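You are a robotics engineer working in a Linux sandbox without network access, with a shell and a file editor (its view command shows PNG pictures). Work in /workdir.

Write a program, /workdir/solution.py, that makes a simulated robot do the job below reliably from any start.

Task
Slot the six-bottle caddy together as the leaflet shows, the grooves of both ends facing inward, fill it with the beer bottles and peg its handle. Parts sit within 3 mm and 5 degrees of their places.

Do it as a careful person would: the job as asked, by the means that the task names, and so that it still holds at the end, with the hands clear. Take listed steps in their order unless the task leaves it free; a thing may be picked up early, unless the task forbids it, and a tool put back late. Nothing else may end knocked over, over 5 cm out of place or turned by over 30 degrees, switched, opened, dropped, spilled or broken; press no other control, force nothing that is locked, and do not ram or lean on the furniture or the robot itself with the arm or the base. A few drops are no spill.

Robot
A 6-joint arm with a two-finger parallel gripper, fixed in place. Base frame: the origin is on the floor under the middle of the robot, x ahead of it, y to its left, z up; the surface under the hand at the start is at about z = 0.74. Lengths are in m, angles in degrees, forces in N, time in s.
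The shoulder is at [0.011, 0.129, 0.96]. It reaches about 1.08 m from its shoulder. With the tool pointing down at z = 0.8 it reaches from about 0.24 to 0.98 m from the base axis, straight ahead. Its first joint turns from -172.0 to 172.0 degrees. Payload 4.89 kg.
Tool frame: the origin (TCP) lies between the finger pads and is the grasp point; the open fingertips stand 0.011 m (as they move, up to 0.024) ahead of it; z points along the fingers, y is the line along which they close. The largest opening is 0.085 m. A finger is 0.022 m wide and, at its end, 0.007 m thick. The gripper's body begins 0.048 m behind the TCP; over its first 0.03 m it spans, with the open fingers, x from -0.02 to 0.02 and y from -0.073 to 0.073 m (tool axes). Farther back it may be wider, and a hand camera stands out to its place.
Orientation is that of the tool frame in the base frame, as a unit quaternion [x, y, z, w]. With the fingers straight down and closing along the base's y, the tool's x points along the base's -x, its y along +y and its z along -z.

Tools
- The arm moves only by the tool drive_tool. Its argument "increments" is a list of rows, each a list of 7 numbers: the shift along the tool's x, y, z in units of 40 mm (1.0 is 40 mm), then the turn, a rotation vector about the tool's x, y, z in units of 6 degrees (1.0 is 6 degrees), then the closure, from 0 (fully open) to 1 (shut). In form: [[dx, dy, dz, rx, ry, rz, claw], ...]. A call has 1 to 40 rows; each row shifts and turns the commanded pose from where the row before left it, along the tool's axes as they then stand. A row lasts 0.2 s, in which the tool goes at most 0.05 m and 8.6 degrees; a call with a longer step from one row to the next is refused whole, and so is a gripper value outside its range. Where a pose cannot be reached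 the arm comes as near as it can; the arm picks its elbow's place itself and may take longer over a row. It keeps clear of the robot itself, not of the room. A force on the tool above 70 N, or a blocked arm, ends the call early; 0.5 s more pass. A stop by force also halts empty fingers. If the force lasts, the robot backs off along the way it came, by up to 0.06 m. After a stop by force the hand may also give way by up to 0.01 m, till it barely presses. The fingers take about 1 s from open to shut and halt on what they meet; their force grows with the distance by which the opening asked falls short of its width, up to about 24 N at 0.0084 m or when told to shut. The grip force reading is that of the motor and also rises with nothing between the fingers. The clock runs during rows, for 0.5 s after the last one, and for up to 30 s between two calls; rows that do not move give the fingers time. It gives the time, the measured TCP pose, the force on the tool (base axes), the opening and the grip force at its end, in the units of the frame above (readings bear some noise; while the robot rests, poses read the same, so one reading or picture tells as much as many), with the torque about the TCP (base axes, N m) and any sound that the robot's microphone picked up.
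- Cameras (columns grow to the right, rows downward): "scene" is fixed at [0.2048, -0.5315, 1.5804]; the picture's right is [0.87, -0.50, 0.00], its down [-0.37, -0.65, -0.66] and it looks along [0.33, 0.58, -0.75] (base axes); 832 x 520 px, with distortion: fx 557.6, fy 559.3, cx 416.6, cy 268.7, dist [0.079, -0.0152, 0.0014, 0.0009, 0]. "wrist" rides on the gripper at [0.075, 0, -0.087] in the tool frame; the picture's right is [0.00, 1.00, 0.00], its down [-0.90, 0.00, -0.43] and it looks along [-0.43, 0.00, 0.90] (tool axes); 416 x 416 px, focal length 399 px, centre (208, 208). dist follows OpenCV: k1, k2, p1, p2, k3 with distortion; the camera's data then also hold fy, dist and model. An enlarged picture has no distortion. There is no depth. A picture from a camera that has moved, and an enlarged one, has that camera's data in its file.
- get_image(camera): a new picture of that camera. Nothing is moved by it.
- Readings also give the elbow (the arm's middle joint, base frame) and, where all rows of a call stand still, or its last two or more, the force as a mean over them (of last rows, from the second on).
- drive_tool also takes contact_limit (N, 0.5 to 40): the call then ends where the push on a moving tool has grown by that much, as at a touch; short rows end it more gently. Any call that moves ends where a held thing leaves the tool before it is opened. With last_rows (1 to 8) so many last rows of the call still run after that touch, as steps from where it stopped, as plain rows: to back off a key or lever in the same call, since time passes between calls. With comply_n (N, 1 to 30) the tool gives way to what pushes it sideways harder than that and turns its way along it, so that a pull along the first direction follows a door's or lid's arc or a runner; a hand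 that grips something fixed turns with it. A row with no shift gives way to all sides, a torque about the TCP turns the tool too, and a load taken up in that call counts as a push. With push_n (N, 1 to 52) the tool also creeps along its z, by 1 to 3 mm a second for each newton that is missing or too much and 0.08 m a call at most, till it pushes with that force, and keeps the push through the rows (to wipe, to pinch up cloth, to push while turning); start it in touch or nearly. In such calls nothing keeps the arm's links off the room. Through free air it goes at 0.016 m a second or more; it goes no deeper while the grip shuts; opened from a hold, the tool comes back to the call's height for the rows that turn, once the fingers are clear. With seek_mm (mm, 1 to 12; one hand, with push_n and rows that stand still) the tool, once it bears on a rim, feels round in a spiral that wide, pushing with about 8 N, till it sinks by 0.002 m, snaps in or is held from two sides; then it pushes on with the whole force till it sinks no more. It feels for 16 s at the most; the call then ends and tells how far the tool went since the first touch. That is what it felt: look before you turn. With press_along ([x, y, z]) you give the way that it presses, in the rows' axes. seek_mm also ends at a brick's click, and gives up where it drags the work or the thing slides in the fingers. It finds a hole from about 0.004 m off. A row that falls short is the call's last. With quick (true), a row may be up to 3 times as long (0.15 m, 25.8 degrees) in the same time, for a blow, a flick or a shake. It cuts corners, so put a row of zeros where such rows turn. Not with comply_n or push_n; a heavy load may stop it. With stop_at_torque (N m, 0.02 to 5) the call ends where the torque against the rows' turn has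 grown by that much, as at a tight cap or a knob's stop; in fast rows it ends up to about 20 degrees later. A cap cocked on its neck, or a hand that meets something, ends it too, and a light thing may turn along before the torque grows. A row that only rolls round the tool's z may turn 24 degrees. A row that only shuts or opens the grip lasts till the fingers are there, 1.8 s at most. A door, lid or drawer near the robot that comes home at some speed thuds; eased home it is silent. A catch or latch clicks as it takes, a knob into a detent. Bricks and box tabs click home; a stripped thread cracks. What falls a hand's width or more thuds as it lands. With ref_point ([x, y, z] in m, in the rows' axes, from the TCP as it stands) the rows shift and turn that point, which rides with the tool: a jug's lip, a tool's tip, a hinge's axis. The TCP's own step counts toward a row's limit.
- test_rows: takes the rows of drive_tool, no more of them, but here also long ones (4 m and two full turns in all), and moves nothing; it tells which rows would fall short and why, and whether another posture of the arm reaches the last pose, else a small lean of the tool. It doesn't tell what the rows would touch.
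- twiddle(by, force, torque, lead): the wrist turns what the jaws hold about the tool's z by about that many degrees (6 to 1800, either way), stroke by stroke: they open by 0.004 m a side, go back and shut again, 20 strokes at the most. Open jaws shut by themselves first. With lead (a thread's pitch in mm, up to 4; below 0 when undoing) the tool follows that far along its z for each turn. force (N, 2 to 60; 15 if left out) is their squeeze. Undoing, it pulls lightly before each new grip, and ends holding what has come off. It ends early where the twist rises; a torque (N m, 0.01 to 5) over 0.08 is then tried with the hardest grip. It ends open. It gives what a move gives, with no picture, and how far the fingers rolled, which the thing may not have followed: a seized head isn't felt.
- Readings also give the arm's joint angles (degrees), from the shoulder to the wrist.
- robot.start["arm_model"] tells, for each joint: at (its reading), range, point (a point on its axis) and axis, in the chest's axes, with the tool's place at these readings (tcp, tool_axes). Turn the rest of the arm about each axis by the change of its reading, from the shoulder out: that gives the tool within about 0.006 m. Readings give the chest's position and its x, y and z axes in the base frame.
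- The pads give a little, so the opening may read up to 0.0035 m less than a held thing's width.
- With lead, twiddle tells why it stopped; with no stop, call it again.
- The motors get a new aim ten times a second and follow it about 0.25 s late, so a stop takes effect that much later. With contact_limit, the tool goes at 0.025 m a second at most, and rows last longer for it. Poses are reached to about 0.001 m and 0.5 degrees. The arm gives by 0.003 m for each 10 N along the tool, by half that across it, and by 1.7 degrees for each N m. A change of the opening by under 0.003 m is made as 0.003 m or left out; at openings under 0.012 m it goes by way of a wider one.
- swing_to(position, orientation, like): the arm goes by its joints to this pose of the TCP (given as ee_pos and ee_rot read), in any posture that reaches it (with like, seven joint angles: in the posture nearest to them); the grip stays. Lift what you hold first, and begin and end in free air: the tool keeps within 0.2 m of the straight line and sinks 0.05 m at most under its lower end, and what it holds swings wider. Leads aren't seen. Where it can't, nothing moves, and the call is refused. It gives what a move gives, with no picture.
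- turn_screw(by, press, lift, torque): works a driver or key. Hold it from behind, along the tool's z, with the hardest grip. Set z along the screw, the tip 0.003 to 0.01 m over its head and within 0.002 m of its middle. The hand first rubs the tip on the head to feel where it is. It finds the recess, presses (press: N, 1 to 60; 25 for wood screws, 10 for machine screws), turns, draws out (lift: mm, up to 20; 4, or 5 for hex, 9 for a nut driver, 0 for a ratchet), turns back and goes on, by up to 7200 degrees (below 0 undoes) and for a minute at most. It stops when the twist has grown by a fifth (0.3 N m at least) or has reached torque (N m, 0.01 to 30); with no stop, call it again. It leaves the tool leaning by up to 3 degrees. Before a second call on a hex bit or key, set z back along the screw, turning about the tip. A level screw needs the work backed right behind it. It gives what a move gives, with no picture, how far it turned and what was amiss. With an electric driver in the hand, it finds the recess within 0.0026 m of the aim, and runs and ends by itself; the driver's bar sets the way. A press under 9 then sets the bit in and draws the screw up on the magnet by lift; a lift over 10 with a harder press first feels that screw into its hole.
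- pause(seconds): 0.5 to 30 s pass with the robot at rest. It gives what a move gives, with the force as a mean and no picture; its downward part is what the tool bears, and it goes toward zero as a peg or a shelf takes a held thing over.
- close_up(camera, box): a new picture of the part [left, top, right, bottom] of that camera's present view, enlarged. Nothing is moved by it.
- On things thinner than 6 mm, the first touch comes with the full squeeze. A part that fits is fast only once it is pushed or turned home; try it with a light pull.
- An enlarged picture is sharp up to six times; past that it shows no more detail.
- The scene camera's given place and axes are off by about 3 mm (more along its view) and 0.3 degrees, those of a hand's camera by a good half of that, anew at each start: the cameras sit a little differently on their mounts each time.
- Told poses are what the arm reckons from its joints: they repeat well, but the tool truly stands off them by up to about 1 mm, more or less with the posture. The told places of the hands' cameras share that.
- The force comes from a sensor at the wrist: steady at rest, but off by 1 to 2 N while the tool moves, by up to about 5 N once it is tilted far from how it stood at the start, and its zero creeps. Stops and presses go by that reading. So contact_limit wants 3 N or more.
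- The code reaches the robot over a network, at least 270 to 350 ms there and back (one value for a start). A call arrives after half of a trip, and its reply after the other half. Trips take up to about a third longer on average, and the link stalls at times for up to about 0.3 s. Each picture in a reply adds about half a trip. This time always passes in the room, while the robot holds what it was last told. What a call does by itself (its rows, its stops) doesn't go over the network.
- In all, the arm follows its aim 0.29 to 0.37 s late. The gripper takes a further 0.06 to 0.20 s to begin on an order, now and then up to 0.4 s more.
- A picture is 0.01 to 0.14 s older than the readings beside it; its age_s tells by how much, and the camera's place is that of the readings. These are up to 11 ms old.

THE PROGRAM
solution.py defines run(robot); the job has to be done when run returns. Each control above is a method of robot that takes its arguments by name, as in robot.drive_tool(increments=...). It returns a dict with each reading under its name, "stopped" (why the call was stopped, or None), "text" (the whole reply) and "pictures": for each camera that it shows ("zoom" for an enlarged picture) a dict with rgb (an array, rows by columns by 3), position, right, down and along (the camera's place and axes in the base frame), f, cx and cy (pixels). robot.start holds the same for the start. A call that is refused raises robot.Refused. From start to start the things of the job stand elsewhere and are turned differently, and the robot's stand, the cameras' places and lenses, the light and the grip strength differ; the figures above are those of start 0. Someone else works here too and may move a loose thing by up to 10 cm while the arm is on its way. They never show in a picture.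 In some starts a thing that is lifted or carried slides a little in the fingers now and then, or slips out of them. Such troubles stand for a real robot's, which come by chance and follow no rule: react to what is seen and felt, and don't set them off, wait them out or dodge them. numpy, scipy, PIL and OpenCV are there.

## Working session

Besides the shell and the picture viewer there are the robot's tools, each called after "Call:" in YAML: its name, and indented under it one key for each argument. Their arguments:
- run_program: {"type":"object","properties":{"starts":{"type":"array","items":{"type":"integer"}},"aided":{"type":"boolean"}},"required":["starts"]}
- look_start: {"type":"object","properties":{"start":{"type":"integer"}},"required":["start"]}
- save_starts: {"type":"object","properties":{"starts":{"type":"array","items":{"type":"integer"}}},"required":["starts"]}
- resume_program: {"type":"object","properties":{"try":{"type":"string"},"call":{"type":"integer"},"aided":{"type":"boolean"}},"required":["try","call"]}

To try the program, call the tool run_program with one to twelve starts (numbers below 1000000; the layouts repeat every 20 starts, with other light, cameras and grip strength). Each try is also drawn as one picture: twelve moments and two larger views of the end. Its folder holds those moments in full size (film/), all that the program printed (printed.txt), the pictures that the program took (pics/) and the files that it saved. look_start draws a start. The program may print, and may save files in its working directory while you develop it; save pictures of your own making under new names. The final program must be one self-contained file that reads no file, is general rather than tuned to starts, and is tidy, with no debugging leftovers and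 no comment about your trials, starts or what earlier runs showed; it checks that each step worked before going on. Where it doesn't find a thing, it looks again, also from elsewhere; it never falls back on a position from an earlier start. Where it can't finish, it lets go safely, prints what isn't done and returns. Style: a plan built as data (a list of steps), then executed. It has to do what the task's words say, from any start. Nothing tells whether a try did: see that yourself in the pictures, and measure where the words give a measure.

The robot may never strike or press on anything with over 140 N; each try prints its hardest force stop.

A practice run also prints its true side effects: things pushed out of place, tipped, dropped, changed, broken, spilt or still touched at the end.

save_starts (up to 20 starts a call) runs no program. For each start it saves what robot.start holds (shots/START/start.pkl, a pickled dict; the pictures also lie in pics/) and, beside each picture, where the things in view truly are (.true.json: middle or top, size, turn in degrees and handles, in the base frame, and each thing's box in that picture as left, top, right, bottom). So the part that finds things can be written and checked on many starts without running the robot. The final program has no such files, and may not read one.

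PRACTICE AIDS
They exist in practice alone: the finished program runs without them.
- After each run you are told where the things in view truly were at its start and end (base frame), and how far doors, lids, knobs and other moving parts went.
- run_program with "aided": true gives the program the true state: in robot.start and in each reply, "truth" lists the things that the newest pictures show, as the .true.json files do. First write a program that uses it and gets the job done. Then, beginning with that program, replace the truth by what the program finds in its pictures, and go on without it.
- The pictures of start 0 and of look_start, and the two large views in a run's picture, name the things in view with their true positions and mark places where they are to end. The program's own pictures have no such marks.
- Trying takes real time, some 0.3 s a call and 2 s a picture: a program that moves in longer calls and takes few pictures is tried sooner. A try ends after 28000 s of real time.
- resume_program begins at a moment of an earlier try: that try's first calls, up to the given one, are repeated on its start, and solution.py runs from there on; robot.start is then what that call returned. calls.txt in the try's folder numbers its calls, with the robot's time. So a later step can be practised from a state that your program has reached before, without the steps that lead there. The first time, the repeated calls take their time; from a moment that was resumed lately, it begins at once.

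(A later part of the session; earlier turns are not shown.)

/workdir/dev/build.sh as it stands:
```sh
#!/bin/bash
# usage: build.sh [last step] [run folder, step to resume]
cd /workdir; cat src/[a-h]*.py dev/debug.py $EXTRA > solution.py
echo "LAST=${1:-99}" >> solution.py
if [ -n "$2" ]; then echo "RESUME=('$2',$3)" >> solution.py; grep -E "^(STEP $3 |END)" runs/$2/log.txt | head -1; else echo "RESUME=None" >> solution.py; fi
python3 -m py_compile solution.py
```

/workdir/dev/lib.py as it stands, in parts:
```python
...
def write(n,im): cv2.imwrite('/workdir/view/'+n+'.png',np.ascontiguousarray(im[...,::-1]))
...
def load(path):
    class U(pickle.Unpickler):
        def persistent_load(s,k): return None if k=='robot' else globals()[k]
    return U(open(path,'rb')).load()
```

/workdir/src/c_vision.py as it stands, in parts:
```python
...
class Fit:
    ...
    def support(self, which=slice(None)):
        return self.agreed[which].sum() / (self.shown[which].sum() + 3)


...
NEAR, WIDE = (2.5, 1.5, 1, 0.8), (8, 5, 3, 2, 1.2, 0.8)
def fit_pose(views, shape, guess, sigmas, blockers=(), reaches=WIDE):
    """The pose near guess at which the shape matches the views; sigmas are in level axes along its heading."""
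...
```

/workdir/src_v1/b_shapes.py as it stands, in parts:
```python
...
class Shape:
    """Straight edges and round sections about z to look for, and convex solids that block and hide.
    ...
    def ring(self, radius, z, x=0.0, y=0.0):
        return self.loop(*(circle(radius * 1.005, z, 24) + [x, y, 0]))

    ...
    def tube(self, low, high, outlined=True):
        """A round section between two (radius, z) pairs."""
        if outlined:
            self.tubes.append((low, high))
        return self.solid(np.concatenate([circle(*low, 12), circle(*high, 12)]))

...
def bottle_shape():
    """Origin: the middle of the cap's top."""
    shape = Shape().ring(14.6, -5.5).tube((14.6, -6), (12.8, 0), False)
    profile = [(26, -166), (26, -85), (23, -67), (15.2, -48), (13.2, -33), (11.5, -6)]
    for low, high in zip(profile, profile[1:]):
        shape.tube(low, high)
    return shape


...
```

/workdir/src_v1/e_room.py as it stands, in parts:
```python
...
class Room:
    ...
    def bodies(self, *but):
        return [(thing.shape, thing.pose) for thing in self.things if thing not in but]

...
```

```bash
cd /workdir && cat src/g2_job.py src/h_plan.py dev/debug.py dev/lib.py dev/show.py
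```

```text
# ---------------------------------------------------------------- fitting a part

DOWNWARD, FORWARD = np.array([0.0, 0.0, -1.0]), np.array([1.0, 0.0, 0.0])
STANDOFF, HOVER, FREE = 45.0, 5.0, np.inf


class Guesses:
    """Where an opening may truly be, as shifts and turns of the seat, narrowed down by tries that missed."""

    def __init__(self, tips, way, play):
        rng = np.random.default_rng(0)
        scatter = rng.normal(size=(600, 4)) * rng.choice([0.45, 0.9], size=(600, 1))
        scatter[0] = 0
        scale = np.where(np.isfinite(play), np.clip(np.array(play) / 0.55, 1, 3), 0)
        self.tips, self.play = tips, play
        self.offsets = np.column_stack([scatter[:, :3] * scale, scatter[:, 3:] * 0.2 * way])
        self.places = np.array([apply(motion(v), tips) for v in self.offsets])
        self.weights = np.ones(len(scatter))

    def fits(self, place, tips=slice(None)):
        return np.all(np.abs(self.places - place)[:, tips] < self.play, axis=(1, 2))

    def best(self):
        if np.all(self.weights == 1):
            return np.eye(4)
        return motion(self.offsets[np.argmax([self.weights @ self.fits(place) for place in self.places])])

    def missed(self, T, blamed):
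        place = apply(T, self.tips)
        self.weights = self.weights * np.where(self.fits(place), 0.2, np.where(self.fits(place, blamed), 0.4, 0.99))


class Fitting:
    """Brings the held part along a straight way to its seat on a base; left is how far it still has to go."""

    def __init__(self, site, base, seat, way):
        self.site, self.arm, self.base, self.seat, self.way = site, site.arm, base, seat, way
        self.part, self.felt = site.load[0], np.eye(4)

    def goal(self, left=0.0):
        return along(self.base.pose @ self.seat @ self.felt, *(-self.way * left))

    def direction(self):
        return self.goal()[:3, :3] @ self.way

    def miss(self, left=0.0):
        """Where each leading corner of the part is from its place, in the seat's axes."""
        tips = self.part.kind.tips
        return apply(inverse(self.goal(left)) @ self.arm.pose @ self.site.load[1], tips) - tips

    def left(self):
        return -self.miss().mean(0) @ self.way

    def sight(self):
        self.site.sight(*([] if self.base is self.site.floor else [(self.base, AT_REST)]))

    def align(self, left, play):
        """Brings the part in line with its seat, that far short of it.

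        The arm leaves out small steps and lands a little off its aim, anew each time. So each
        correction goes by way of a larger step, and later ones only nudge the aim.
        """
        arm, tips, shifts, turns = self.arm, self.part.kind.tips, 0, 0
        for attempt in range(12):
            allowed = np.clip(0.35 * np.array(play), 0.18, 1.0) * (1.3 + 0.1 * attempt)
            miss, place = self.miss(left), arm.pose @ self.site.load[1]
            tilt = vector(inverse(self.goal()) @ place)[3:]
            twisted = np.abs(tilt).max() > 0.45 or np.any(np.abs(miss - miss.mean(0)) > 0.8 * allowed)
            if not twisted and np.all(np.abs(miss) <= allowed):
                return
            turns += twisted
            change = -np.r_[miss.mean(0) / (1 + shifts), tilt * twisted / np.clip(turns, 1, 3)]
            shifts = min(shifts + 1, 2) if np.linalg.norm(miss.mean(0)) < 2 else 0
            pivot = self.goal()
            pivot[:3, 3] = apply(place, tips).mean(0)
            detour = np.r_[1.3 * (self.way == 0) - 2 * self.way, self.way * twisted]
            tool, aside = (about_frame(pivot, change + extra) @ arm.pose for extra in (0, detour))
            self.site.check(arm.drive(between(arm.pose, aside, 4, 1.5) + [aside, tool, tool]))
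            if twisted:
                arm.look(apply(place, tips))

    def feel(self, level):
        """Steps past an edge that is met that far from the seat; gives the corners that bear on it, if any."""
        arm, direction = self.arm, self.direction()
        force, torque = arm.force, arm.torque
        for left in (level - 3, level - 9)[:1 + (level > 12)]:
            self.site.shift(direction * max(1.5, self.left() - left), 5)
            twist = (arm.torque - torque) @ arm.pose[:3, 1]
            if (force - arm.force) @ direction > 2.5 or abs(twist) > 0.1:
                levers = apply(self.part.pose, self.part.kind.tips) - arm.pose[:3, 3]
                blamed = np.flatnonzero(np.cross(direction, levers) @ arm.pose[:3, 1] * twist > 0)
                return list(blamed if len(blamed) else range(len(levers)))
        return []

    def thread(self, level, play):
        """Gets the part past an edge that it meets that far from its seat and that leaves it this play."""
        guesses = Guesses(self.part.kind.tips, self.way, play)
        self.advance(level + HOVER)
        for _ in range(14):
            self.sight()
            self.felt = guesses.best()
            self.align(level + HOVER, play)
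            tried = inverse(self.base.pose @ self.seat) @ self.part.pose
            blamed = self.feel(level)
            if not blamed:
                return
            guesses.missed(tried, blamed)
            self.site.shift(self.direction() * (self.left() - level - HOVER), 3)
        raise Trouble(f"the {self.part.kind.name} does not go in")

    def advance(self, left, past=0.0, limit=4.0):
        """Moves the part straight on till it is that far from its seat, or up to past farther till it meets something."""
        start, now, last = self.arm.pose, self.left(), max(left, 3)
        if now > left + 2.5 or past:
            marks = np.r_[np.linspace(now, last, int(max(now - last, 0) / 4) + 2)[1:], np.arange(last - 1.5, left - past - 0.1, -1.5)]
            self.site.check(self.arm.drive([shifted(start, self.direction() * (now - mark)) for mark in marks if mark < now],
                                           contact_limit=limit))
        if self.left() > left + 3:
            raise Trouble(f"the {self.part.kind.name} caught on its way")


def centred(hold, planned):
    """The hold once the pads have centred the part and turned it parallel to them."""
    change = vector(hold @ inverse(planned))
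    return motion(change * [1, 0, 1, 0, 1, 0]) @ planned


class Job(Site):
    """The kinds of step that the plan is made of."""

    def stances(self, part, poses, grip, way, lefts):
        """Those poses of a part at which the hand fits, and along the way that leads to them; the roomiest first."""
        kind, found = part.kind, []
        for T in poses:
            tools = [shifted(T @ grip, -left * (way if way is DOWNWARD else T[:3, :3] @ way)) for left in np.linspace(*lefts, 6)]
            if skeleton(tools[0]) is not None:
                coming = [along(tools[0], z=-back) for back in (0, STANDOFF / 2, STANDOFF)]
                gap = min(self.room.gaps(coming, kind.opening, but=[part], most=8).min(),
                          self.room.gaps(tools, kind.width, but=[part], most=8).min())
                if gap > 0.8:
                    found.append((abs(roll(tools[0])) / 60 - gap, T))
        return [T for _, T in sorted(found, key=lambda pair: pair[0])]

    def choose(self, kind, seats, way, lefts):
        """A part of that kind, the pose to think of it in and a grip, for which every move is possible."""
        parts = sorted(self.spare(kind), key=lambda part: -np.linalg.norm(part.pose[:2, 3]))
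        for grip, part in product(kind.grips, parts):
            starts = self.stances(part, kind.turned(part.pose), grip, DOWNWARD, (0, kind.lift))[:2]
            for start, end in product(starts, self.stances(part, seats, grip, way, lefts)[:2] if starts else ()):
                if self.room.route(shifted(start @ grip, UP * kind.lift), along(end, *(-way * lefts[1])) @ grip,
                                   kind.width, (part, inverse(grip))):
                    return part, start, grip
        raise Trouble(f"no way to bring the {kind.name} to its place")

    def take(self, part, grip, sigmas=FLAT):
        """Looks at the part from close by and shuts the fingers on it."""
        arm, kind = self.arm, part.kind
        if abs(arm.width - kind.opening) > 3:
            arm.grip(kind.opening)
        self.go(along(part.pose @ grip, z=-STANDOFF))
        for back, reaches in ((STANDOFF, WIDE), (0, NEAR)):
            if not back and arm.move(part.pose @ grip, 5, contact_limit=6):
                raise Missing(part, f"the fingers met something at the {kind.name}")
            others = self.room.bodies(part, *self.trays)
            fit = fit_pose([arm.look()], kind.shape, part.pose, kind.loose(sigmas), others, reaches)
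            if fit.support() < 0.35:
                raise Missing(part, f"the {kind.name} is not where it was")
            part.pose = fit.pose
        arm.grip(0)
        if abs(arm.width - kind.width) > 3.5:
            raise Missing(part, f"the fingers missed the {kind.name}")
        self.load = part, centred(inverse(arm.pose) @ part.pose, inverse(grip))

    def let_go(self):
        part, self.load = self.load[0], None
        self.arm.grip(part.kind.opening)
        self.arm.move(along(self.arm.pose, z=-STANDOFF), 8)

    def bring(self, kind, base, seats, way, lefts):
        """Takes a part, unless one is held, and brings it to where its way into one of the seats begins."""
        if not self.load:
            part, start, grip = self.choose(kind, [base.pose @ seat for seat in seats], way, lefts)
            part.pose = start
            self.take(part, grip)
            self.shift(UP * kind.lift, 4)
        part, hold = self.load
        ends = self.stances(part, [base.pose @ seat for seat in seats], inverse(hold), way, lefts)
        if not ends:
            raise Trouble(f"no room for the hand at the place of the {kind.name}")
        fitting = Fitting(self, base, inverse(base.pose) @ ends[0], way)
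        hover = fitting.goal(lefts[1])
        top = max(apply(thing.pose, thing.shape.skin)[:, 2].max() for thing in self.built())
        rise = top + 12 - apply(hover, part.shape.skin)[:, 2].min()
        if rise > 15:
            self.go(raised(hover @ inverse(hold), (hover @ inverse(hold))[2, 3] + rise))
            fitting.sight()
        self.go(fitting.goal(lefts[1]) @ inverse(self.load[1]))
        return fitting

    def place(self, kind, seat, gates, base=None):
        """Lowers a part of that kind to its seat, past the gates: (distance from the seat, play) pairs."""
        fitting = self.bring(kind, base or self.floor, kind.turned(seat), DOWNWARD, (0, gates[0][0] + HOVER + 1))
        for gate in gates:
            fitting.thread(*gate)
        fitting.advance(0, 8, kind.push)
        self.settle(fitting)

    def settle(self, fitting):
        """Lets go of the part and makes sure that it sits in its place."""
        part, seat = fitting.part, fitting.base.pose @ fitting.seat
        self.let_go()
        part.pose = seat @ pose(*(inverse(seat) @ part.pose)[:2, 3])
        part.seat = inverse(self.floor.pose) @ seat
        support, = self.sight((part, AT_REST))
        if support < 0.4:
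            part.seat = None
            raise Missing(part, f"the {part.kind.name} does not sit in its place")

    def start_handle(self, gate):
        """Pushes the handle through one end until it balances there."""
        seats = HANDLES.turned(pose(z=HOLE_Z + HANDLE_HEIGHT / 2))
        fitting = self.bring(HANDLES, self.floor, seats, FORWARD, (END_X, gate[0] + HOVER + 1))
        fitting.thread(*gate)
        fitting.advance(END_X)
        self.let_go()
        fitting.part.seat = fitting.seat

    def finish_handle(self, gate):
        """Takes the handle between the ends and pushes it on through the other one."""
        handle, = self.built(HANDLES)
        if not self.load:
            left = -(inverse(self.floor.pose @ handle.seat) @ handle.pose)[0, 3]
            fitting = [grip for grip in SECOND_HOLDS
                       if self.stances(handle, [self.floor.pose @ handle.seat], grip, FORWARD, (0, left))
                       and self.stances(handle, [handle.pose], grip, DOWNWARD, (0, 0))]
            if not fitting:
                raise Trouble("no room for the hand on the handle")
            self.sight((handle, (2, 0.5, 0.5, 0.5, 4, 1)))
            self.take(handle, fitting[0], (2, 0.5, 0.3, 0, 0.3, 0.5))
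        fitting = Fitting(self, self.floor, handle.seat, FORWARD)
        fitting.sight()
        fitting.align(fitting.left(), (FREE, 1.5, 1.5))
        fitting.thread(*gate)
        fitting.advance(0)
        self.sight(*[(end, (0.3, 0.3, 0.1, 0.1, 2, 0.2)) for end in self.built(ENDS)])
        self.settle(fitting)

    def peg(self, outward, gate):
        """Sets a peg in the handle's hole at the far or the near end."""
        handle, = self.built(HANDLES)
        side = np.sign(handle.pose[:3, 0] @ self.floor.pose[:3, 0]) * outward
        self.place(PEGS, pose(side * PEG_X, 0, 28), [gate], handle)


# ---------------------------------------------------------------- the plan

# The leaflet stands behind the caddy and leans back; this wedge, placed by the caddy's floor, holds it.
LEAFLET = Shape().solid([(x, y, z) for y in about(230) for x, z in ((145, 0), (400, 0), (210, 250), (400, 250))])


def slats(kind, layer):
    return [(kind.name, Job.place, kind, pose(0, y, 28 * layer), [(SHOULDER - 28 * (layer - 1), (0.9, 0.55, FREE))])
            for y in about(GROOVE_Y)]


PLAN = [
    ("find the parts", Job.survey),
    *[("end", Job.place, ENDS, pose(x, 0, 0, yaw), [(TENON, (0.55, 0.9, FREE))]) for x, yaw in ((END_X, 180), (-END_X, 0))],
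    *slats(MAPLE, 1), *slats(RED, 2), *slats(MAPLE, 3),
    ("long divider", Job.place, LONG, pose(0, 0, 60), [(END_TOP + 6, (3, FREE, FREE)), (6, (0.7, 0.5, FREE))]),
    *[("short divider", Job.place, SHORT, pose(x, 0, 60, 90), [(84, (1.1, FREE, FREE)), (30, (0.75, 0.75, FREE))])
      for x in about(NOTCH_X)],
    *[("bottle", Job.place, BOTTLES, pose(x, y, 166), [(165, (3, 3, FREE)), (84, (2.5, 2.5, FREE))])
      for x in (2 * NOTCH_X, 0, -2 * NOTCH_X) for y in about(NOTCH_X)],
    ("handle, first end", Job.start_handle, (END_X + 6 + HANDLE_HALF, (FREE, 0.7, 0.8))),
    ("handle, second end", Job.finish_handle, (HANDLE_HALF - END_X + 6, (FREE, 0.7, 0.8))),
    *[("peg", Job.peg, outward, (15.5, (0.55, 0.55, FREE))) for outward in (1, -1)],
]


# ---- development wrapper
import pickle,sys,os,time,traceback,io
np.set_printoptions(precision=2,suppress=True,linewidth=200)
LOG=open('log.txt','w'); ORDER=open('order.txt','w'); FITS=open('fits.pkl','wb')
def log(*a): print(*a,file=LOG,flush=True)
class Proxy:
    def __init__(s,r,n=0): s.r=r; s.n=n; s.start=r.start
    def __getattr__(s,k):
        f=getattr(s.r,k)
        if k=='Refused': return f
        def g(**kw):
            s.n+=1; out=f(**kw)
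            for p in (out.get('pictures') or {}).values(): p['n']=s.n; ORDER.write(f'{s.n}\n'); ORDER.flush()
            if k=='drive_tool':
                rows=np.array(kw['increments']); o={a:b for a,b in kw.items() if a!='increments'}
                snd={a:b for a,b in out.items() if a not in KNOWN}
                log(f"   d{s.n} t{out['time']:.0f} r{len(rows)}",np.round(np.array(out['ee_pos'])*1000,1),'F',np.array(out['contact_force']),'M',np.array(out['wrist_torque'])+np.cross(Rotation.from_quat(out['ee_rot']).as_matrix()[:,2]*.142,out['contact_force']),'w%.1f'%(out['width']*1000),o or '',(out['stopped'] or '')[:60],snd or '',EXTRA(out))
            return out
        return g
KNOWN={'stopped','text','time','ee_pos','ee_rot','contact_force','wrist_torque','width','grip_force','joint angles','elbow','chest position','chest axes','pictures','truth','mean force',"joints allow a turn about the tool's z of"}
EXTRA=lambda out:''
_vinit=View.__init__
def vinit(s,p): _vinit(s,p); s.n=p.get('n',0)
View.__init__=vinit
_adjust=adjust
def adjust(sightings,bl,sigmas,reaches):
    t=time.time(); f=_adjust(sightings,bl,sigmas,reaches)
    recs=[]
    for v,sh,pl in sightings:
        a=visible_edges(v,sh,pl(f.values),[*bl,*[(s,at(f.values)) for w,s,at in sightings if w is v and at is not pl]]); recs.append((v.n,a[1].astype('f4')))
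    pickle.dump(recs,FITS); FITS.flush()
    if len(reaches) and not QUIET: log('  fit',sorted({v.n for v,*_ in sightings}),*[f.values[i:i+6] for i in range(6*(len(f.values)>12 or len(sightings)==2),len(f.values),6)],'sup',(f.agreed/(f.shown+3)),f.shown.astype(int),'%.1fs'%(time.time()-t))
    return f
QUIET=False
def trace(cls,name,after):
    f=getattr(cls,name)
    def g(s,*a,**k):
        r=f(s,*a,**k); after(s,r,*a,**k); return r
    setattr(cls,name,g)
trace(Fitting,'feel',lambda s,r,level:log('  feel',[int(i) for i in r],'level %.1f left %.1f'%(level,s.left()),'miss',s.miss().ravel(),'felt',vector(s.felt)))
trace(Fitting,'align',lambda s,r,left,*a:log('  align',s.arm.robot.n,s.miss(left).ravel()))
trace(Fitting,'advance',lambda s,r,left,*a:log('  advance %.1f -> %.1f'%(left,s.left())))
trace(Job,'choose',lambda s,r,*a:log('  choose',r[1][:3,3],'grip',[i for i,g in enumerate(r[0].kind.grips) if g is r[2]],'roll',round(roll(r[1]@r[2]))))
NAMED={k:v for k,v in list(globals().items()) if isinstance(v,(Shape,Kind))}
def save(job,i,extra=None):
    nm={id(v):k for k,v in NAMED.items()}
    class P(pickle.Pickler):
        def persistent_id(s,o):
            if id(o) in nm: return nm[id(o)]
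            if isinstance(o,Proxy): return 'robot'
            if isinstance(o,type) and o.__name__ in ('Job','Arm','Room','Thing','Shape','View'): return o.__name__
    P(open(f'state{i}.pkl' if extra is None else f'{i}.pkl','wb')).dump((job,job.arm.robot.n if extra is None else extra))
View.__getstate__=lambda s:{k:v for k,v in s.__dict__.items() if k!='tone'}
_match=Site.match
def match(s,*a):
    save(s,f'match{a[1].n}',a); return _match(s,*a)
Site.match=match
_fit_pose=fit_pose
def fit_pose(views,*a):
    if len(views)==1 and JOB and sys._getframe(1).f_code.co_name!='<listcomp>' and sys._getframe(1).f_code.co_name!='spot': save(JOB[0],f'pose{views[0].n}',(views,*a))
    return _fit_pose(views,*a)
JOB=[]
def restore(path,robot):
    class U(pickle.Unpickler):
        def persistent_load(s,k): return robot if k=='robot' else globals()[k]
    job,robot.n=U(open(path,'rb')).load(); return job
def run(robot):
    robot=Proxy(robot); first=0
    if RESUME: job=restore(f'/workdir/runs/{RESUME[0]}/state{RESUME[1]}.pkl',robot); first=RESUME[1]
    else: job=Job(robot)
    t0=time.time(); JOB.append(job)
    for i,(name,action,*args) in list(enumerate(PLAN))[first:LAST]:
        save(job,i); log(f'STEP {i} {name} call {robot.n} real {time.time()-t0:.0f}')
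        try: action(job,*args)
        except Exception as e:
            log('FAILED',traceback.format_exc()); print('step',i,name,repr(e)); return
        for p in job.built()[1:]:
            if not hasattr(p,'logged'): p.logged=1; log('  placed',vector(inverse(job.floor.pose@p.seat)@p.pose),'floor',vector(job.floor.pose))
    save(job,i+1); log(f'END call {robot.n} real {time.time()-t0:.0f}')
import glob,pickle,sys,time,json
exec(''.join(open(f).read() for f in sorted(glob.glob('/workdir/src/[a-h]*.py'))))
np.set_printoptions(precision=2,suppress=True,linewidth=170)
def toolpose(r):
    T=np.eye(4); T[:3,:3]=Rotation.from_quat(r['ee_rot']).as_matrix(); T[:3,3]=np.array(r['ee_pos'])*1000; return T
def draw(view,bodies,k=2,blockers=()):
    im=cv2.resize(view.rgb,None,fx=k,fy=k,interpolation=cv2.INTER_CUBIC)
    for shape,T in bodies:
        px=visible_edges(view,shape,T,list(blockers))[1]
        for p in px: cv2.circle(im,(int((p[0]*k-.5)*16),int((p[1]*k-.5)*16)),12,(0,255,0),-1,cv2.LINE_AA,4)
    return im
def write(n,im): cv2.imwrite('/workdir/view/'+n+'.png',np.ascontiguousarray(im[...,::-1]))
def grid(ims,c):
    ims=list(ims)
    while len(ims)%c: ims.append(np.zeros_like(ims[0]))
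    return np.vstack([np.hstack(ims[i:i+c]) for i in range(0,len(ims),c)])
def _setstate(s,d): s.__dict__.update(d); s.tone=cv2.GaussianBlur(np.sqrt(s.rgb.astype(np.float32)+8),(0,0),0.7)
View.__setstate__=_setstate
def load(path):
    class U(pickle.Unpickler):
        def persistent_load(s,k): return None if k=='robot' else globals()[k]
    return U(open(path,'rb')).load()
# usage: show.py run n [n ...]: pictures with the last fit that used them
import sys,pickle,glob,cv2,numpy as np
run=glob.glob(f'/workdir/runs/{sys.argv[1]}*')[0]; want=[int(a) for a in sys.argv[2:]]
f=open(run+'/fits.pkl','rb'); last={}
while True:
    try: recs=pickle.load(f)
    except Exception: break
    for n in {n for n,_ in recs}: last[n]=[p for m,p in recs if m==n]
order=[int(l) for l in open(run+'/order.txt')]; files=dict(zip(order[::-1],sorted(glob.glob(run+'/pics/*.png'),key=lambda f:int(f.split('/')[-1].split('_')[0]))[::-1]))
ims=[]; k=1.5 if len(want)<=4 else 1
for n in want:
    im=cv2.imread(files[n]); im=cv2.resize(im,None,fx=k,fy=k,interpolation=cv2.INTER_CUBIC)
    for P,c in zip(last.get(n,[]),[(0,255,0),(255,255,0),(255,0,255)]*9):
        for p in P: cv2.circle(im,(int((p[0]*k-.5)*16),int((p[1]*k-.5)*16)),12,c,-1,cv2.LINE_AA,4)
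    cv2.putText(im,str(n),(4,16),0,.5,(0,255,255)); ims.append(cv2.resize(im,(int(416*k),)*2))
c=2 if len(want)<=4 else 3
c=min(c,len(ims))
while len(ims)%c: ims.append(np.zeros_like(ims[0]))
cv2.imwrite('/workdir/view/p.png',np.vstack([np.hstack(ims[i:i+c]) for i in range(0,len(ims),c)]))
```

```bash
cd /workdir && dev/build.sh && ls runs | tail -3
```

```text
015_start0
016_start0
017_start0
```

Call:
run_program:
  starts: [0]

```text
start 0: the program ran to its end; ended at 738 s after 344 calls; force stops 0; side effects: caddy bottle5 is still touched; picture: runs/018_start0/film.png
truly, at the start (base frame, m): caddy floor middle [0.628, 0.085, 0.749], turned -153.0 degrees; caddy end middle [0.632, 0.508, 0.854], turned -90.0 degrees; handle peg middle [0.591, -0.368, 0.762], turned 30.0 degrees; caddy end middle [0.632, -0.336, 0.854], turned 90.0 degrees; maple slat middle [0.614, 0.424, 0.765], turned 0.0 degrees; maple slat middle [0.614, 0.322, 0.765], turned 0.0 degrees; red slat middle [0.614, 0.458, 0.765], turned 0.0 degrees; red slat middle [0.614, 0.356, 0.765], turned 0.0 degrees; maple slat middle [0.614, 0.288, 0.765], turned 0.0 degrees; maple slat middle [0.614, 0.39, 0.765], turned 0.0 degrees; long divider middle [0.435, 0.39, 0.784], turned -90.0 degrees; short divider middle [0.479, 0.463, 0.781], turned -90.0 degrees; short divider middle [0.479, 0.317, 0.781], turned -90.0 degrees; small beer bottle middle [0.472, -0.192, 0.837], turned -150.0 degrees; small beer bottle middle [0.572, -0.192, 0.837], turned -125.0 degrees; small beer bottle middle [0.672, -0.192, 0.837], turned -100.0 degrees
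truly, at the end (base frame, m): caddy floor middle [0.628, 0.085, 0.749], turned -153.0 degrees; caddy end middle [0.72, 0.131, 0.852], turned -153.0 degrees; handle peg middle [0.591, -0.368, 0.762], turned 30.0 degrees; caddy end middle [0.537, 0.038, 0.852], turned 27.0 degrees; maple slat middle [0.659, 0.026, 0.772], turned 27.0 degrees; maple slat middle [0.659, 0.026, 0.828], turned 27.0 degrees; red slat middle [0.659, 0.026, 0.8], turned 27.0 degrees; red slat middle [0.599, 0.144, 0.8], turned 27.0 degrees; maple slat middle [0.599, 0.144, 0.828], turned 27.0 degrees; maple slat middle [0.6, 0.144, 0.772], turned 27.0 degrees; long divider middle [0.628, 0.085, 0.785], turned -153.0 degrees; short divider middle [0.599, 0.069, 0.788], turned 117.0 degrees; short divider middle [0.658, 0.1, 0.788], turned 117.0 degrees; small beer bottle middle [0.472, -0.192, 0.837], turned -150.0 degrees; small beer bottle middle [0.572, -0.192, 0.837], turned -125.0 degrees; small beer bottle middle [0.672, -0.192, 0.837], turned -100.0 degrees
step 12 bottle Trouble('the bottle caught on its way')
```

```bash
cd /workdir && grep -E "^(STEP|  placed|  feel)" runs/018_start0/log.txt | cut -c1-170; awk '/^STEP 12/,0' runs/018_start0/log.txt | cut -c1-220
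```

```text
STEP 0 find the parts call 0 real 0
STEP 1 end call 20 real 71
  feel [] level 15.0 left 6.1 miss [ 0.1  -0.19  6.07 -0.28 -0.19  6.15] felt [0. 0. 0. 0. 0. 0.]
  placed [-0.68  0.01 -0.17 -0.01 -0.06  0.3 ] floor [627.15  84.55 759.53  -0.01   0.02  27.32]
STEP 2 end call 41 real 102
  feel [] level 15.0 left 6.2 miss [ 0.16 -0.37  6.13  0.23 -0.37  6.23] felt [0. 0. 0. 0. 0. 0.]
  placed [-0.11 -0.17 -0.02 -0.03 -0.04 -0.02] floor [626.25  84.94 759.48  -0.01   0.01  27.09]
STEP 3 maple slat call 64 real 142
  feel [] level 90.0 left 80.9 miss [-0.45  0.1  80.86 -0.45 -0.2  80.84] felt [0. 0. 0. 0. 0. 0.]
  placed [ 0.05 -0.39  0.3  -0.   -0.   -0.04] floor [626.77  85.73 758.77  -0.03  -0.01  27.14]
STEP 4 maple slat call 89 real 184
  feel [] level 90.0 left 81.1 miss [ 0.32  0.07 80.54  0.32 -0.04 81.72] felt [0. 0. 0. 0. 0. 0.]
  placed [ 0.15 -0.31 -0.18 -0.02 -0.01  0.08] floor [627.27  85.81 759.05  -0.01  -0.    27.18]
STEP 5 red slat call 114 real 222
  feel [] level 62.0 left 53.2 miss [ 0.02  0.01 53.58  0.02 -0.75 52.86] felt [0. 0. 0. 0. 0. 0.]
  placed [ 0.32 -0.31  0.18  0.01 -0.    0.01] floor [626.53  85.46 759.02  -0.02   0.02  27.13]
STEP 6 red slat call 145 real 271
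  feel [] level 62.0 left 53.2 miss [-0.25  0.07 53.14 -0.25 -0.43 53.25] felt [0. 0. 0. 0. 0. 0.]
  placed [-0.4   0.55 -0.07 -0.02  0.01  0.03] floor [627.17  85.99 758.96  -0.01  -0.02  27.16]
STEP 7 maple slat call 166 real 304
  feel [] level 34.0 left 25.0 miss [-0.16  0.16 25.05 -0.16  0.4  24.93] felt [0. 0. 0. 0. 0. 0.]
  placed [-0.42 -0.42  0.14  0.   -0.01  0.01] floor [626.53  85.56 759.04  -0.02   0.01  27.18]
STEP 8 maple slat call 189 real 340
  feel [] level 34.0 left 25.6 miss [-0.    0.2  26.02 -0.01 -0.1  25.28] felt [0. 0. 0. 0. 0. 0.]
  placed [-0.27  0.07 -0.51  0.02  0.   -0.08] floor [627.24  86.21 759.26  -0.05  -0.02  27.21]
STEP 9 long divider call 218 real 384
  feel [] level 209.0 left 200.3 miss [  0.24  -0.64 200.15   0.24   0.13 200.38] felt [0. 0. 0. 0. 0. 0.]
  feel [0] level 6.0 left 4.1 miss [ 0.23  0.1   3.56  0.22 -0.43  4.71] felt [0. 0. 0. 0. 0. 0.]
  feel [0] level 6.0 left 4.1 miss [-0.03  0.15  3.66 -0.04 -0.65  4.55] felt [-0.04 -0.01 -0.    0.    0.   -0.  ]
  feel [] level 6.0 left 3.3 miss [-0.35  0.26  2.47 -0.36 -0.26  4.13] felt [-0.12 -0.47 -0.    0.    0.    0.04]
  placed [ 0.07 -0.5  -0.36  0.02  0.    0.17] floor [626.39  85.69 759.03  -0.03   0.    27.09]
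STEP 10 short divider call 263 real 458
  feel [] level 84.0 left 74.3 miss [-0.1   0.11 74.35 -0.1   0.14 74.29] felt [0. 0. 0. 0. 0. 0.]
  feel [] level 30.0 left 21.4 miss [ 0.49  0.17 21.29  0.49  0.2  21.49] felt [0. 0. 0. 0. 0. 0.]
  placed [-0.25  0.16  0.94  0.   -0.    0.21] floor [627.25  85.41 758.75  -0.01   0.01  27.19]
STEP 11 short divider call 293 real 507
  feel [] level 84.0 left 74.5 miss [-0.48  0.29 74.35 -0.48  0.32 74.69] felt [0. 0. 0. 0. 0. 0.]
  feel [] level 30.0 left 20.4 miss [ 0.29  0.08 20.21  0.29  0.14 20.49] felt [0. 0. 0. 0. 0. 0.]
  placed [-0.36  0.1   0.63  0.    0.01  0.09] floor [627.51  85.16 759.03  -0.02  -0.02  27.17]
STEP 12 bottle call 320 real 550
  feel [] level 165.0 left 156.6 miss [ -0.49  -0.63 156.6 ] felt [0. 0. 0. 0. 0. 0.]
  feel [] level 84.0 left 75.0 miss [ 0.07 -0.69 74.98] felt [0. 0. 0. 0. 0. 0.]
STEP 12 bottle call 320 real 550
  choose [ 671.49 -266.09  921.32] grip [0] roll -5
   d321 t688 r1 [679.7  55.8 868.5] F [ 0.9 -0.9 -0.5] M [-0.02  0.02 -0.03] w48.1    
   d322 t695 r31 [ 671.6 -266.5  966.7] F [ 0.6 -0.8  0.6] M [-0.01 -0.03  0.01] w48.1    
  fit [323] [ 0.79 -0.36  0.07  0.    0.    0.  ] sup [0.6] [146] 0.0s
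   d324 t699 r10 [ 672.5 -266.9  921.6] F [ 0.6 -0.3  0.6] M [-0.02 -0.02  0.01] w48.1 {'contact_limit': 6}   
  fit [325] [-0.22  0.36  0.05  0.    0.    0.  ] sup [0.66] [191] 0.0s
   d326 t701 r1 [ 672.7 -267.3  921.8] F [ 0.2 -2.1  0.8] M [-0.14  0.03  0.  ] w25.6    
   d327 t703 r4 [ 672.6 -267.2  935.3] F [ 0.8 -1.7 -3.8] M [-0.01 -0.03 -0.01] w25.6    
   d328 t710 r32 [ 702.3   86.3 1140.6] F [ 0.6 -0.7 -2.9] M [-0.02 -0.02  0.02] w25.6    
  fit [329, 330] [-0.97 -0.47  0.07 -0.02  0.01  0.02] [ 0.6   0.43  0.03  0.02 -0.23  0.  ] sup [0.86 0.86 0.69 0.63] [358 684 147  67] 0.4s
  fit [329, 330] [-0.98 -0.42  0.02 -0.03  0.    0.01] [-3.15  0.78 -3.5   0.34  2.19  0.  ] sup [0.85 0.87 0.84 0.64] [350 685 144  65] 0.4s
   d331 t715 r7 [ 704.4   84.1 1097. ] F [ 0.1 -0.5 -3.1] M [-0.01 -0.03  0.01] w25.6    
  advance 170.0 -> 171.2
  fit [332, 333] [-0.07  0.04  0.1  -0.03  0.    0.  ] [-0.02 -0.01  0.03  0.07  0.13  0.  ] sup [0.84 0.87 0.77 0.77] [391 761 147  71] 0.3s
  fit [332, 333] [-0.12  0.12 -0.04 -0.03  0.   -0.01] [ 0.64  0.16 -0.9   0.3   0.3   0.  ] sup [0.84 0.87 0.9  0.74] [391 758 145  71] 0.4s
   d334 t718 r4 [ 704.    85.5 1095.7] F [-0.1 -0.5 -3.5] M [ 0.   -0.02  0.  ] w25.6    
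  align 334 [ 0.28 -0.02 -0.2 ]
   d335 t720 r2 [ 704.2   85.7 1087.9] F [ 1.3 -0.8 -3.5] M [ 0.   -0.04  0.02] w25.6    
   d336 t721 r2 [ 703.6   84.6 1082.5] F [ 1.  -0.9 -3.1] M [-0.   -0.02  0.02] w25.6    
  feel [] level 165.0 left 156.6 miss [ -0.49  -0.63 156.6 ] felt [0. 0. 0. 0. 0. 0.]
   d337 t725 r17 [ 703.5   84.6 1014.2] F [ 0.4 -0.8 -2.8] M [-0.01 -0.01  0.02] w25.6 {'contact_limit': 4.0}   
  advance 89.0 -> 88.3
  fit [338, 339] [ 0.34  0.67 -0.15 -0.03  0.01 -0.03] [0.49 0.05 0.01 0.02 0.43 0.  ] sup [0.88 0.87 0.68 0.76] [448 912 150  82] 0.3s
  fit [338, 339] [ 0.33  0.83 -0.31 -0.04  0.01 -0.09] [ 3.32  0.47 -5.99  0.25 -0.88  0.  ] sup [0.87 0.88 0.93 0.72] [450 913 144  80] 0.5s
   d340 t729 r5 [ 706.5   87.1 1008.5] F [ 0.3 -0.8 -3.3] M [ 0.   -0.02  0.01] w25.2    
  align 341 [ 0.19 -0.42  0.03]
   d342 t731 r2 [ 706.6   86.7 1000. ] F [ 0.7 -1.1 -3.1] M [ 0.02 -0.05  0.01] w25.2    
   d343 t732 r2 [706.6  86.7 994.4] F [ 0.6  0.  -3.9] M [ 0.   -0.03  0.02] w25.2    
  feel [] level 84.0 left 75.0 miss [ 0.07 -0.69 74.98] felt [0. 0. 0. 0. 0. 0.]
   d344 t738 r25 [707.1  86.9 926.1] F [ 0.2 -0.8 -2.4] M [ 0.03 -0.06  0.01] w25.2 {'contact_limit': 8} stopped in row 20: the force on the tool changed by as much  {'stopped in row 20': "the force on the tool changed b
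FAILED Traceback (most recent call last):
  File "solution.py", line 1382, in run
    try: action(job,*args)
         ~~~~~~^^^^^^^^^^^
  File "solution.py", line 1233, in place
    fitting.advance(0, 8, kind.push)
    ~~~~~~~~~~~~~~~^^^^^^^^^^^^^^^^^
  File "solution.py", line 1346, in g
    r=f(s,*a,**k); after(s,r,*a,**k); return r
  File "solution.py", line 1147, in advance
    raise Trouble(f"the {self.part.kind.name} caught on its way")
<run_path>.Trouble: the bottle caught on its way
```

```bash
cd /workdir && python3 dev/show.py 018 323 329 338 339 && cat dev/crop.py && cat runs/018_start0/calls.txt | tail -3
```

```text
# usage: crop.py run n x0 y0 x1 y1 [n x0 ...]
import sys,pickle,glob,cv2,numpy as np
run=glob.glob(f'/workdir/runs/{sys.argv[1]}*')[0]; a=[int(x) for x in sys.argv[2:]]
f=open(run+'/fits.pkl','rb'); last={}
while True:
    try: recs=pickle.load(f)
    except Exception: break
    for n in {n for n,_ in recs}: last[n]=[p for m,p in recs if m==n]
order=[int(l) for l in open(run+'/order.txt')]; files=dict(zip(order[::-1],sorted(glob.glob(run+'/pics/*.png'),key=lambda f:int(f.split('/')[-1].split('_')[0]))[::-1]))
ims=[]
for n,x0,y0,x1,y1 in np.reshape(a,(-1,5)):
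    im=cv2.imread(files[n]); print(im.shape); k=500/(x1-x0); im=cv2.resize(im[y0:y1,x0:x1],(500,500),interpolation=cv2.INTER_CUBIC)
    for P,c in zip(last.get(n,[]),[(0,255,0),(255,0,0),(255,0,255)]*9):
        for p in P: cv2.circle(im,(int(((p[0]-x0)*k-.5)*16),int(((p[1]-y0)*k-.5)*16)),24,c,-1,cv2.LINE_AA,4)
    ims.append(im)
cv2.imwrite('/workdir/view/p.png',np.hstack(ims))
342 731.2 s drive_tool
343 732.5 s drive_tool
344 737.5 s drive_tool
```

View /workdir/view/p.png

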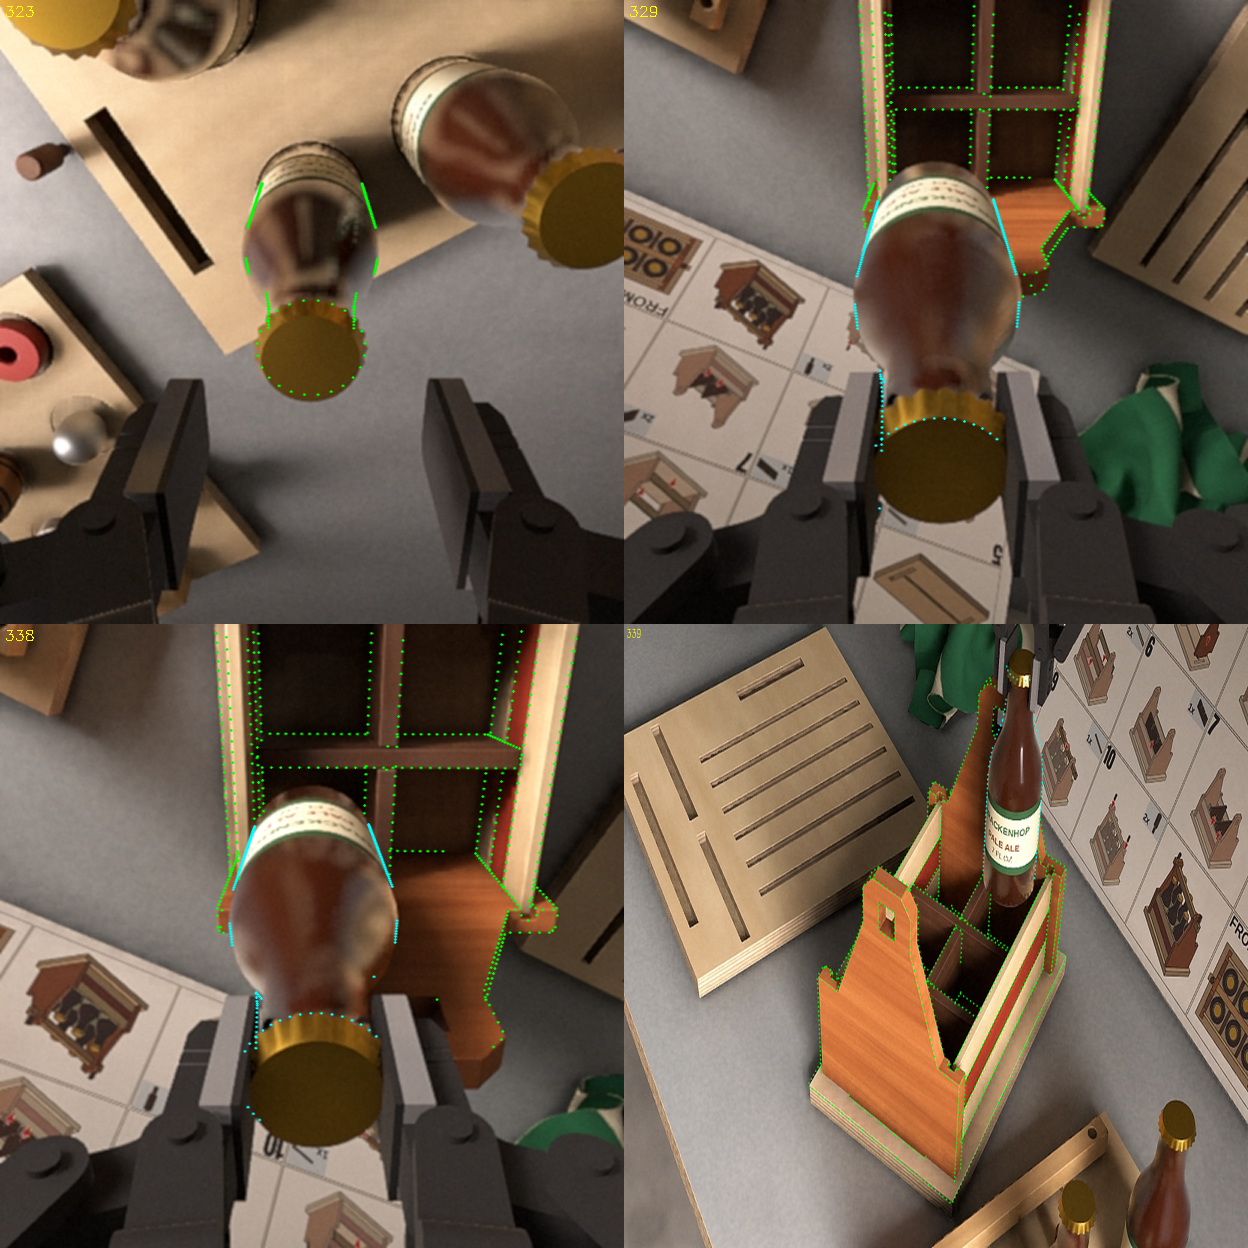

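```bash
cd /workdir && ls runs/018_start0/*.pkl | grep -E "32[0-9]|33[0-9]" ; cat > dev/t6.py <<'E'
exec(open('/workdir/dev/lib.py').read())
def mk(rt,zt,skirt,foot):
    shape = Shape().ring(rt, zt).tube((14.0, -6), (rt, zt), False)
    if skirt: shape.ring(*skirt)
    if foot: shape.ring(*foot)
    profile = [(26, -166), (26, -85), (23, -67), (15.2, -48), (13.2, -33), (11.5, -6)]
    for low, high in zip(profile, profile[1:]): shape.tube(low, high)
    return shape
R='/workdir/runs/018_start0/'
for rt in (12.0,12.4,12.8,13.2):
  for foot in (None,(25,-165)):
    sh=mk(rt,0,None,foot); out=[]
    for n in (323,325):
        job,(views,shape,guess,sig,bl,re)=load(R+f'pose{n}.pkl')
        f=fit_pose(views,sh,guess,(6,6,3,0,0,0),bl,re); out+=[f.values[:3],round(f.support(),2)]
    print(rt,foot,*out)
    job,(loose,near,far)=load(R+'match329.pkl'); hold0=job.load[1]
    out=[]
    for n in (329,332,338):
        job,(loose,near,far)=load(R+f'match{n}.pkl')
        b=job.load[0]; g=near.tool@hold0
        f=fit_pose([near],sh,g,(5,5,5,2,2,0),job.room.bodies(b),WIDE); out+=[f.values[:5],round(f.support(),2)]
    print('     ',*out)
E
python3 dev/t6.py; python3 dev/crop.py 018 329 130 220 290 380 325 130 220 290 380 323 130 150 290 310
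```

```text
runs/018_start0/match329.pkl
runs/018_start0/match332.pkl
runs/018_start0/match338.pkl
runs/018_start0/pose323.pkl
runs/018_start0/pose325.pkl
12.0 None [-1.21 -0.84  4.24] 0.73 [-2.3  -0.27  3.45] 0.83
      [-3.59  1.11  4.8  -0.6  -0.92] 0.88 [-3.72  1.19  5.04 -0.46 -1.  ] 0.93 [-3.92  1.17  5.24 -0.47 -0.85] 0.93
12.0 (25, -165) [-2.51 -0.74  5.95] 0.73 [-2.56 -0.26  3.73] 0.76
      [-4.08  1.15  5.39 -0.47 -0.53] 0.72 [-4.19  1.19  5.61 -0.39 -0.56] 0.72 [-4.19  1.15  5.59 -0.31 -0.6 ] 0.77
12.4 None [-0.94 -0.59  3.36] 0.8 [-1.63 -0.    2.65] 0.85
      [-2.05  1.11  2.99 -0.63 -0.16] 0.91 [-2.1   1.15  3.11 -0.59 -0.15] 0.88 [-2.13  1.12  3.13 -0.5  -0.1 ] 0.85
12.4 (25, -165) [-1.68 -0.51  4.51] 0.73 [-1.45  0.01  2.48] 0.8
      [-2.04  1.09  3.   -0.59  0.02] 0.89 [-2.17  1.15  3.21 -0.55 -0.  ] 0.88 [-2.19  1.11  3.21 -0.47  0.  ] 0.86
12.8 None [ 0.54 -0.42  0.74] 0.66 [-0.14  0.19  0.88] 0.66
      [-0.36  1.18  1.04 -0.68  0.62] 0.89 [-0.33  1.15  1.04 -0.66  0.61] 0.89 [-0.37  1.17  1.04 -0.53  0.72] 0.84
12.8 (25, -165) [ 0.45 -0.4   0.86] 0.64 [-0.25  0.22  0.98] 0.69
      [-0.34  1.17  1.01 -0.63  0.51] 0.89 [-0.32  1.13  1.02 -0.61  0.52] 0.89 [-0.36  1.16  1.03 -0.48  0.54] 0.84
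13.2 None [ 1.53 -0.18 -1.2 ] 0.66 [ 2.04  0.25 -1.65] 0.51
      [ 1.32  1.28 -0.92 -0.71  1.36] 0.77 [ 1.21  1.21 -0.77 -0.69  1.33] 0.86 [ 1.12  1.19 -0.69 -0.57  1.57] 0.72
13.2 (25, -165) [-2.23 -0.92  4.16] 0.74 [-0.17  0.32  0.41] 0.68
      [ 1.53  1.26 -1.16 -0.59  1.08] 0.77 [ 0.23  0.64  0.37 -0.34  0.69] 0.88 [ 0.11  0.57  0.42 -0.1   0.65] 0.77
(416, 416, 3)
(416, 416, 3)
(416, 416, 3)
```

View /workdir/view/p.png

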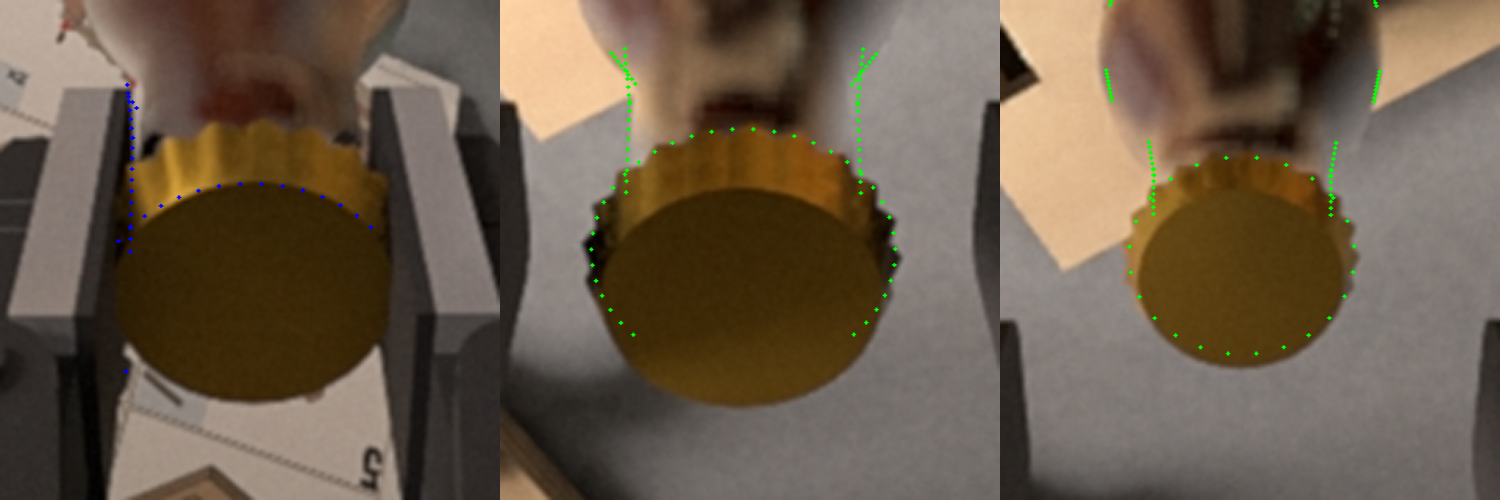

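```bash
cd /workdir && python3 - <<'E'
import re
p='src/b_shapes.py'; s=open(p).read()
s=s.replace("shape = Shape().ring(14.6, -5.5).tube((14.6, -6), (12.8, 0), False)","shape = Shape().ring(12.9, 0).ring(24.9, -165).tube((14.6, -6), (12.8, 0), False)")
open(p,'w').write(s)
E
dev/build.sh 20 018_start0 12
```

```text
STEP 12 bottle call 320 real 550
```

Call:
resume_program:
  try: "018_start0"
  call: 320

```text
start 0: the program ran to its end; ended at 1067 s after 189 calls; force stops 0; side effects: caddy bar is still touched; picture: runs/019_start0/film.png
truly, at the start (base frame, m): caddy floor middle [0.628, 0.085, 0.749], turned -153.0 degrees; caddy end middle [0.632, 0.508, 0.854], turned -90.0 degrees; handle peg middle [0.591, -0.368, 0.762], turned 30.0 degrees; caddy end middle [0.632, -0.336, 0.854], turned 90.0 degrees; maple slat middle [0.614, 0.424, 0.765], turned 0.0 degrees; maple slat middle [0.614, 0.322, 0.765], turned 0.0 degrees; red slat middle [0.614, 0.458, 0.765], turned 0.0 degrees; red slat middle [0.614, 0.356, 0.765], turned 0.0 degrees; maple slat middle [0.614, 0.288, 0.765], turned 0.0 degrees; maple slat middle [0.614, 0.39, 0.765], turned 0.0 degrees; long divider middle [0.435, 0.39, 0.784], turned -90.0 degrees; short divider middle [0.479, 0.463, 0.781], turned -90.0 degrees; short divider middle [0.479, 0.317, 0.781], turned -90.0 degrees; small beer bottle middle [0.472, -0.192, 0.837], turned -150.0 degrees; small beer bottle middle [0.572, -0.192, 0.837], turned -125.0 degrees; small beer bottle middle [0.672, -0.192, 0.837], turned -100.0 degrees
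truly, at the end (base frame, m): caddy floor middle [0.628, 0.085, 0.749], turned -153.0 degrees; caddy end middle [0.724, 0.133, 0.852], turned -153.0 degrees; handle peg middle [0.591, -0.368, 0.762], turned 30.0 degrees; caddy end middle [0.541, 0.041, 0.852], turned 27.0 degrees; handle peg middle [0.622, -0.132, 0.766], turned 90.0 degrees; maple slat middle [0.66, 0.026, 0.772], turned 27.0 degrees; maple slat middle [0.662, 0.028, 0.828], turned 27.0 degrees; red slat middle [0.661, 0.027, 0.8], turned 27.0 degrees; red slat middle [0.6, 0.145, 0.8], turned 27.0 degrees; maple slat middle [0.602, 0.145, 0.828], turned 27.0 degrees; maple slat middle [0.6, 0.144, 0.772], turned 27.0 degrees; long divider middle [0.629, 0.085, 0.785], turned -153.0 degrees; short divider middle [0.599, 0.07, 0.788], turned 117.0 degrees; short divider middle [0.658, 0.1, 0.788], turned 117.0 degrees; small beer bottle middle [0.554, 0.086, 0.841], turned -92.0 degrees; small beer bottle middle [0.614, 0.115, 0.841], turned -99.0 degrees
step 19 handle, second end Trouble('the handle caught on its way')
```

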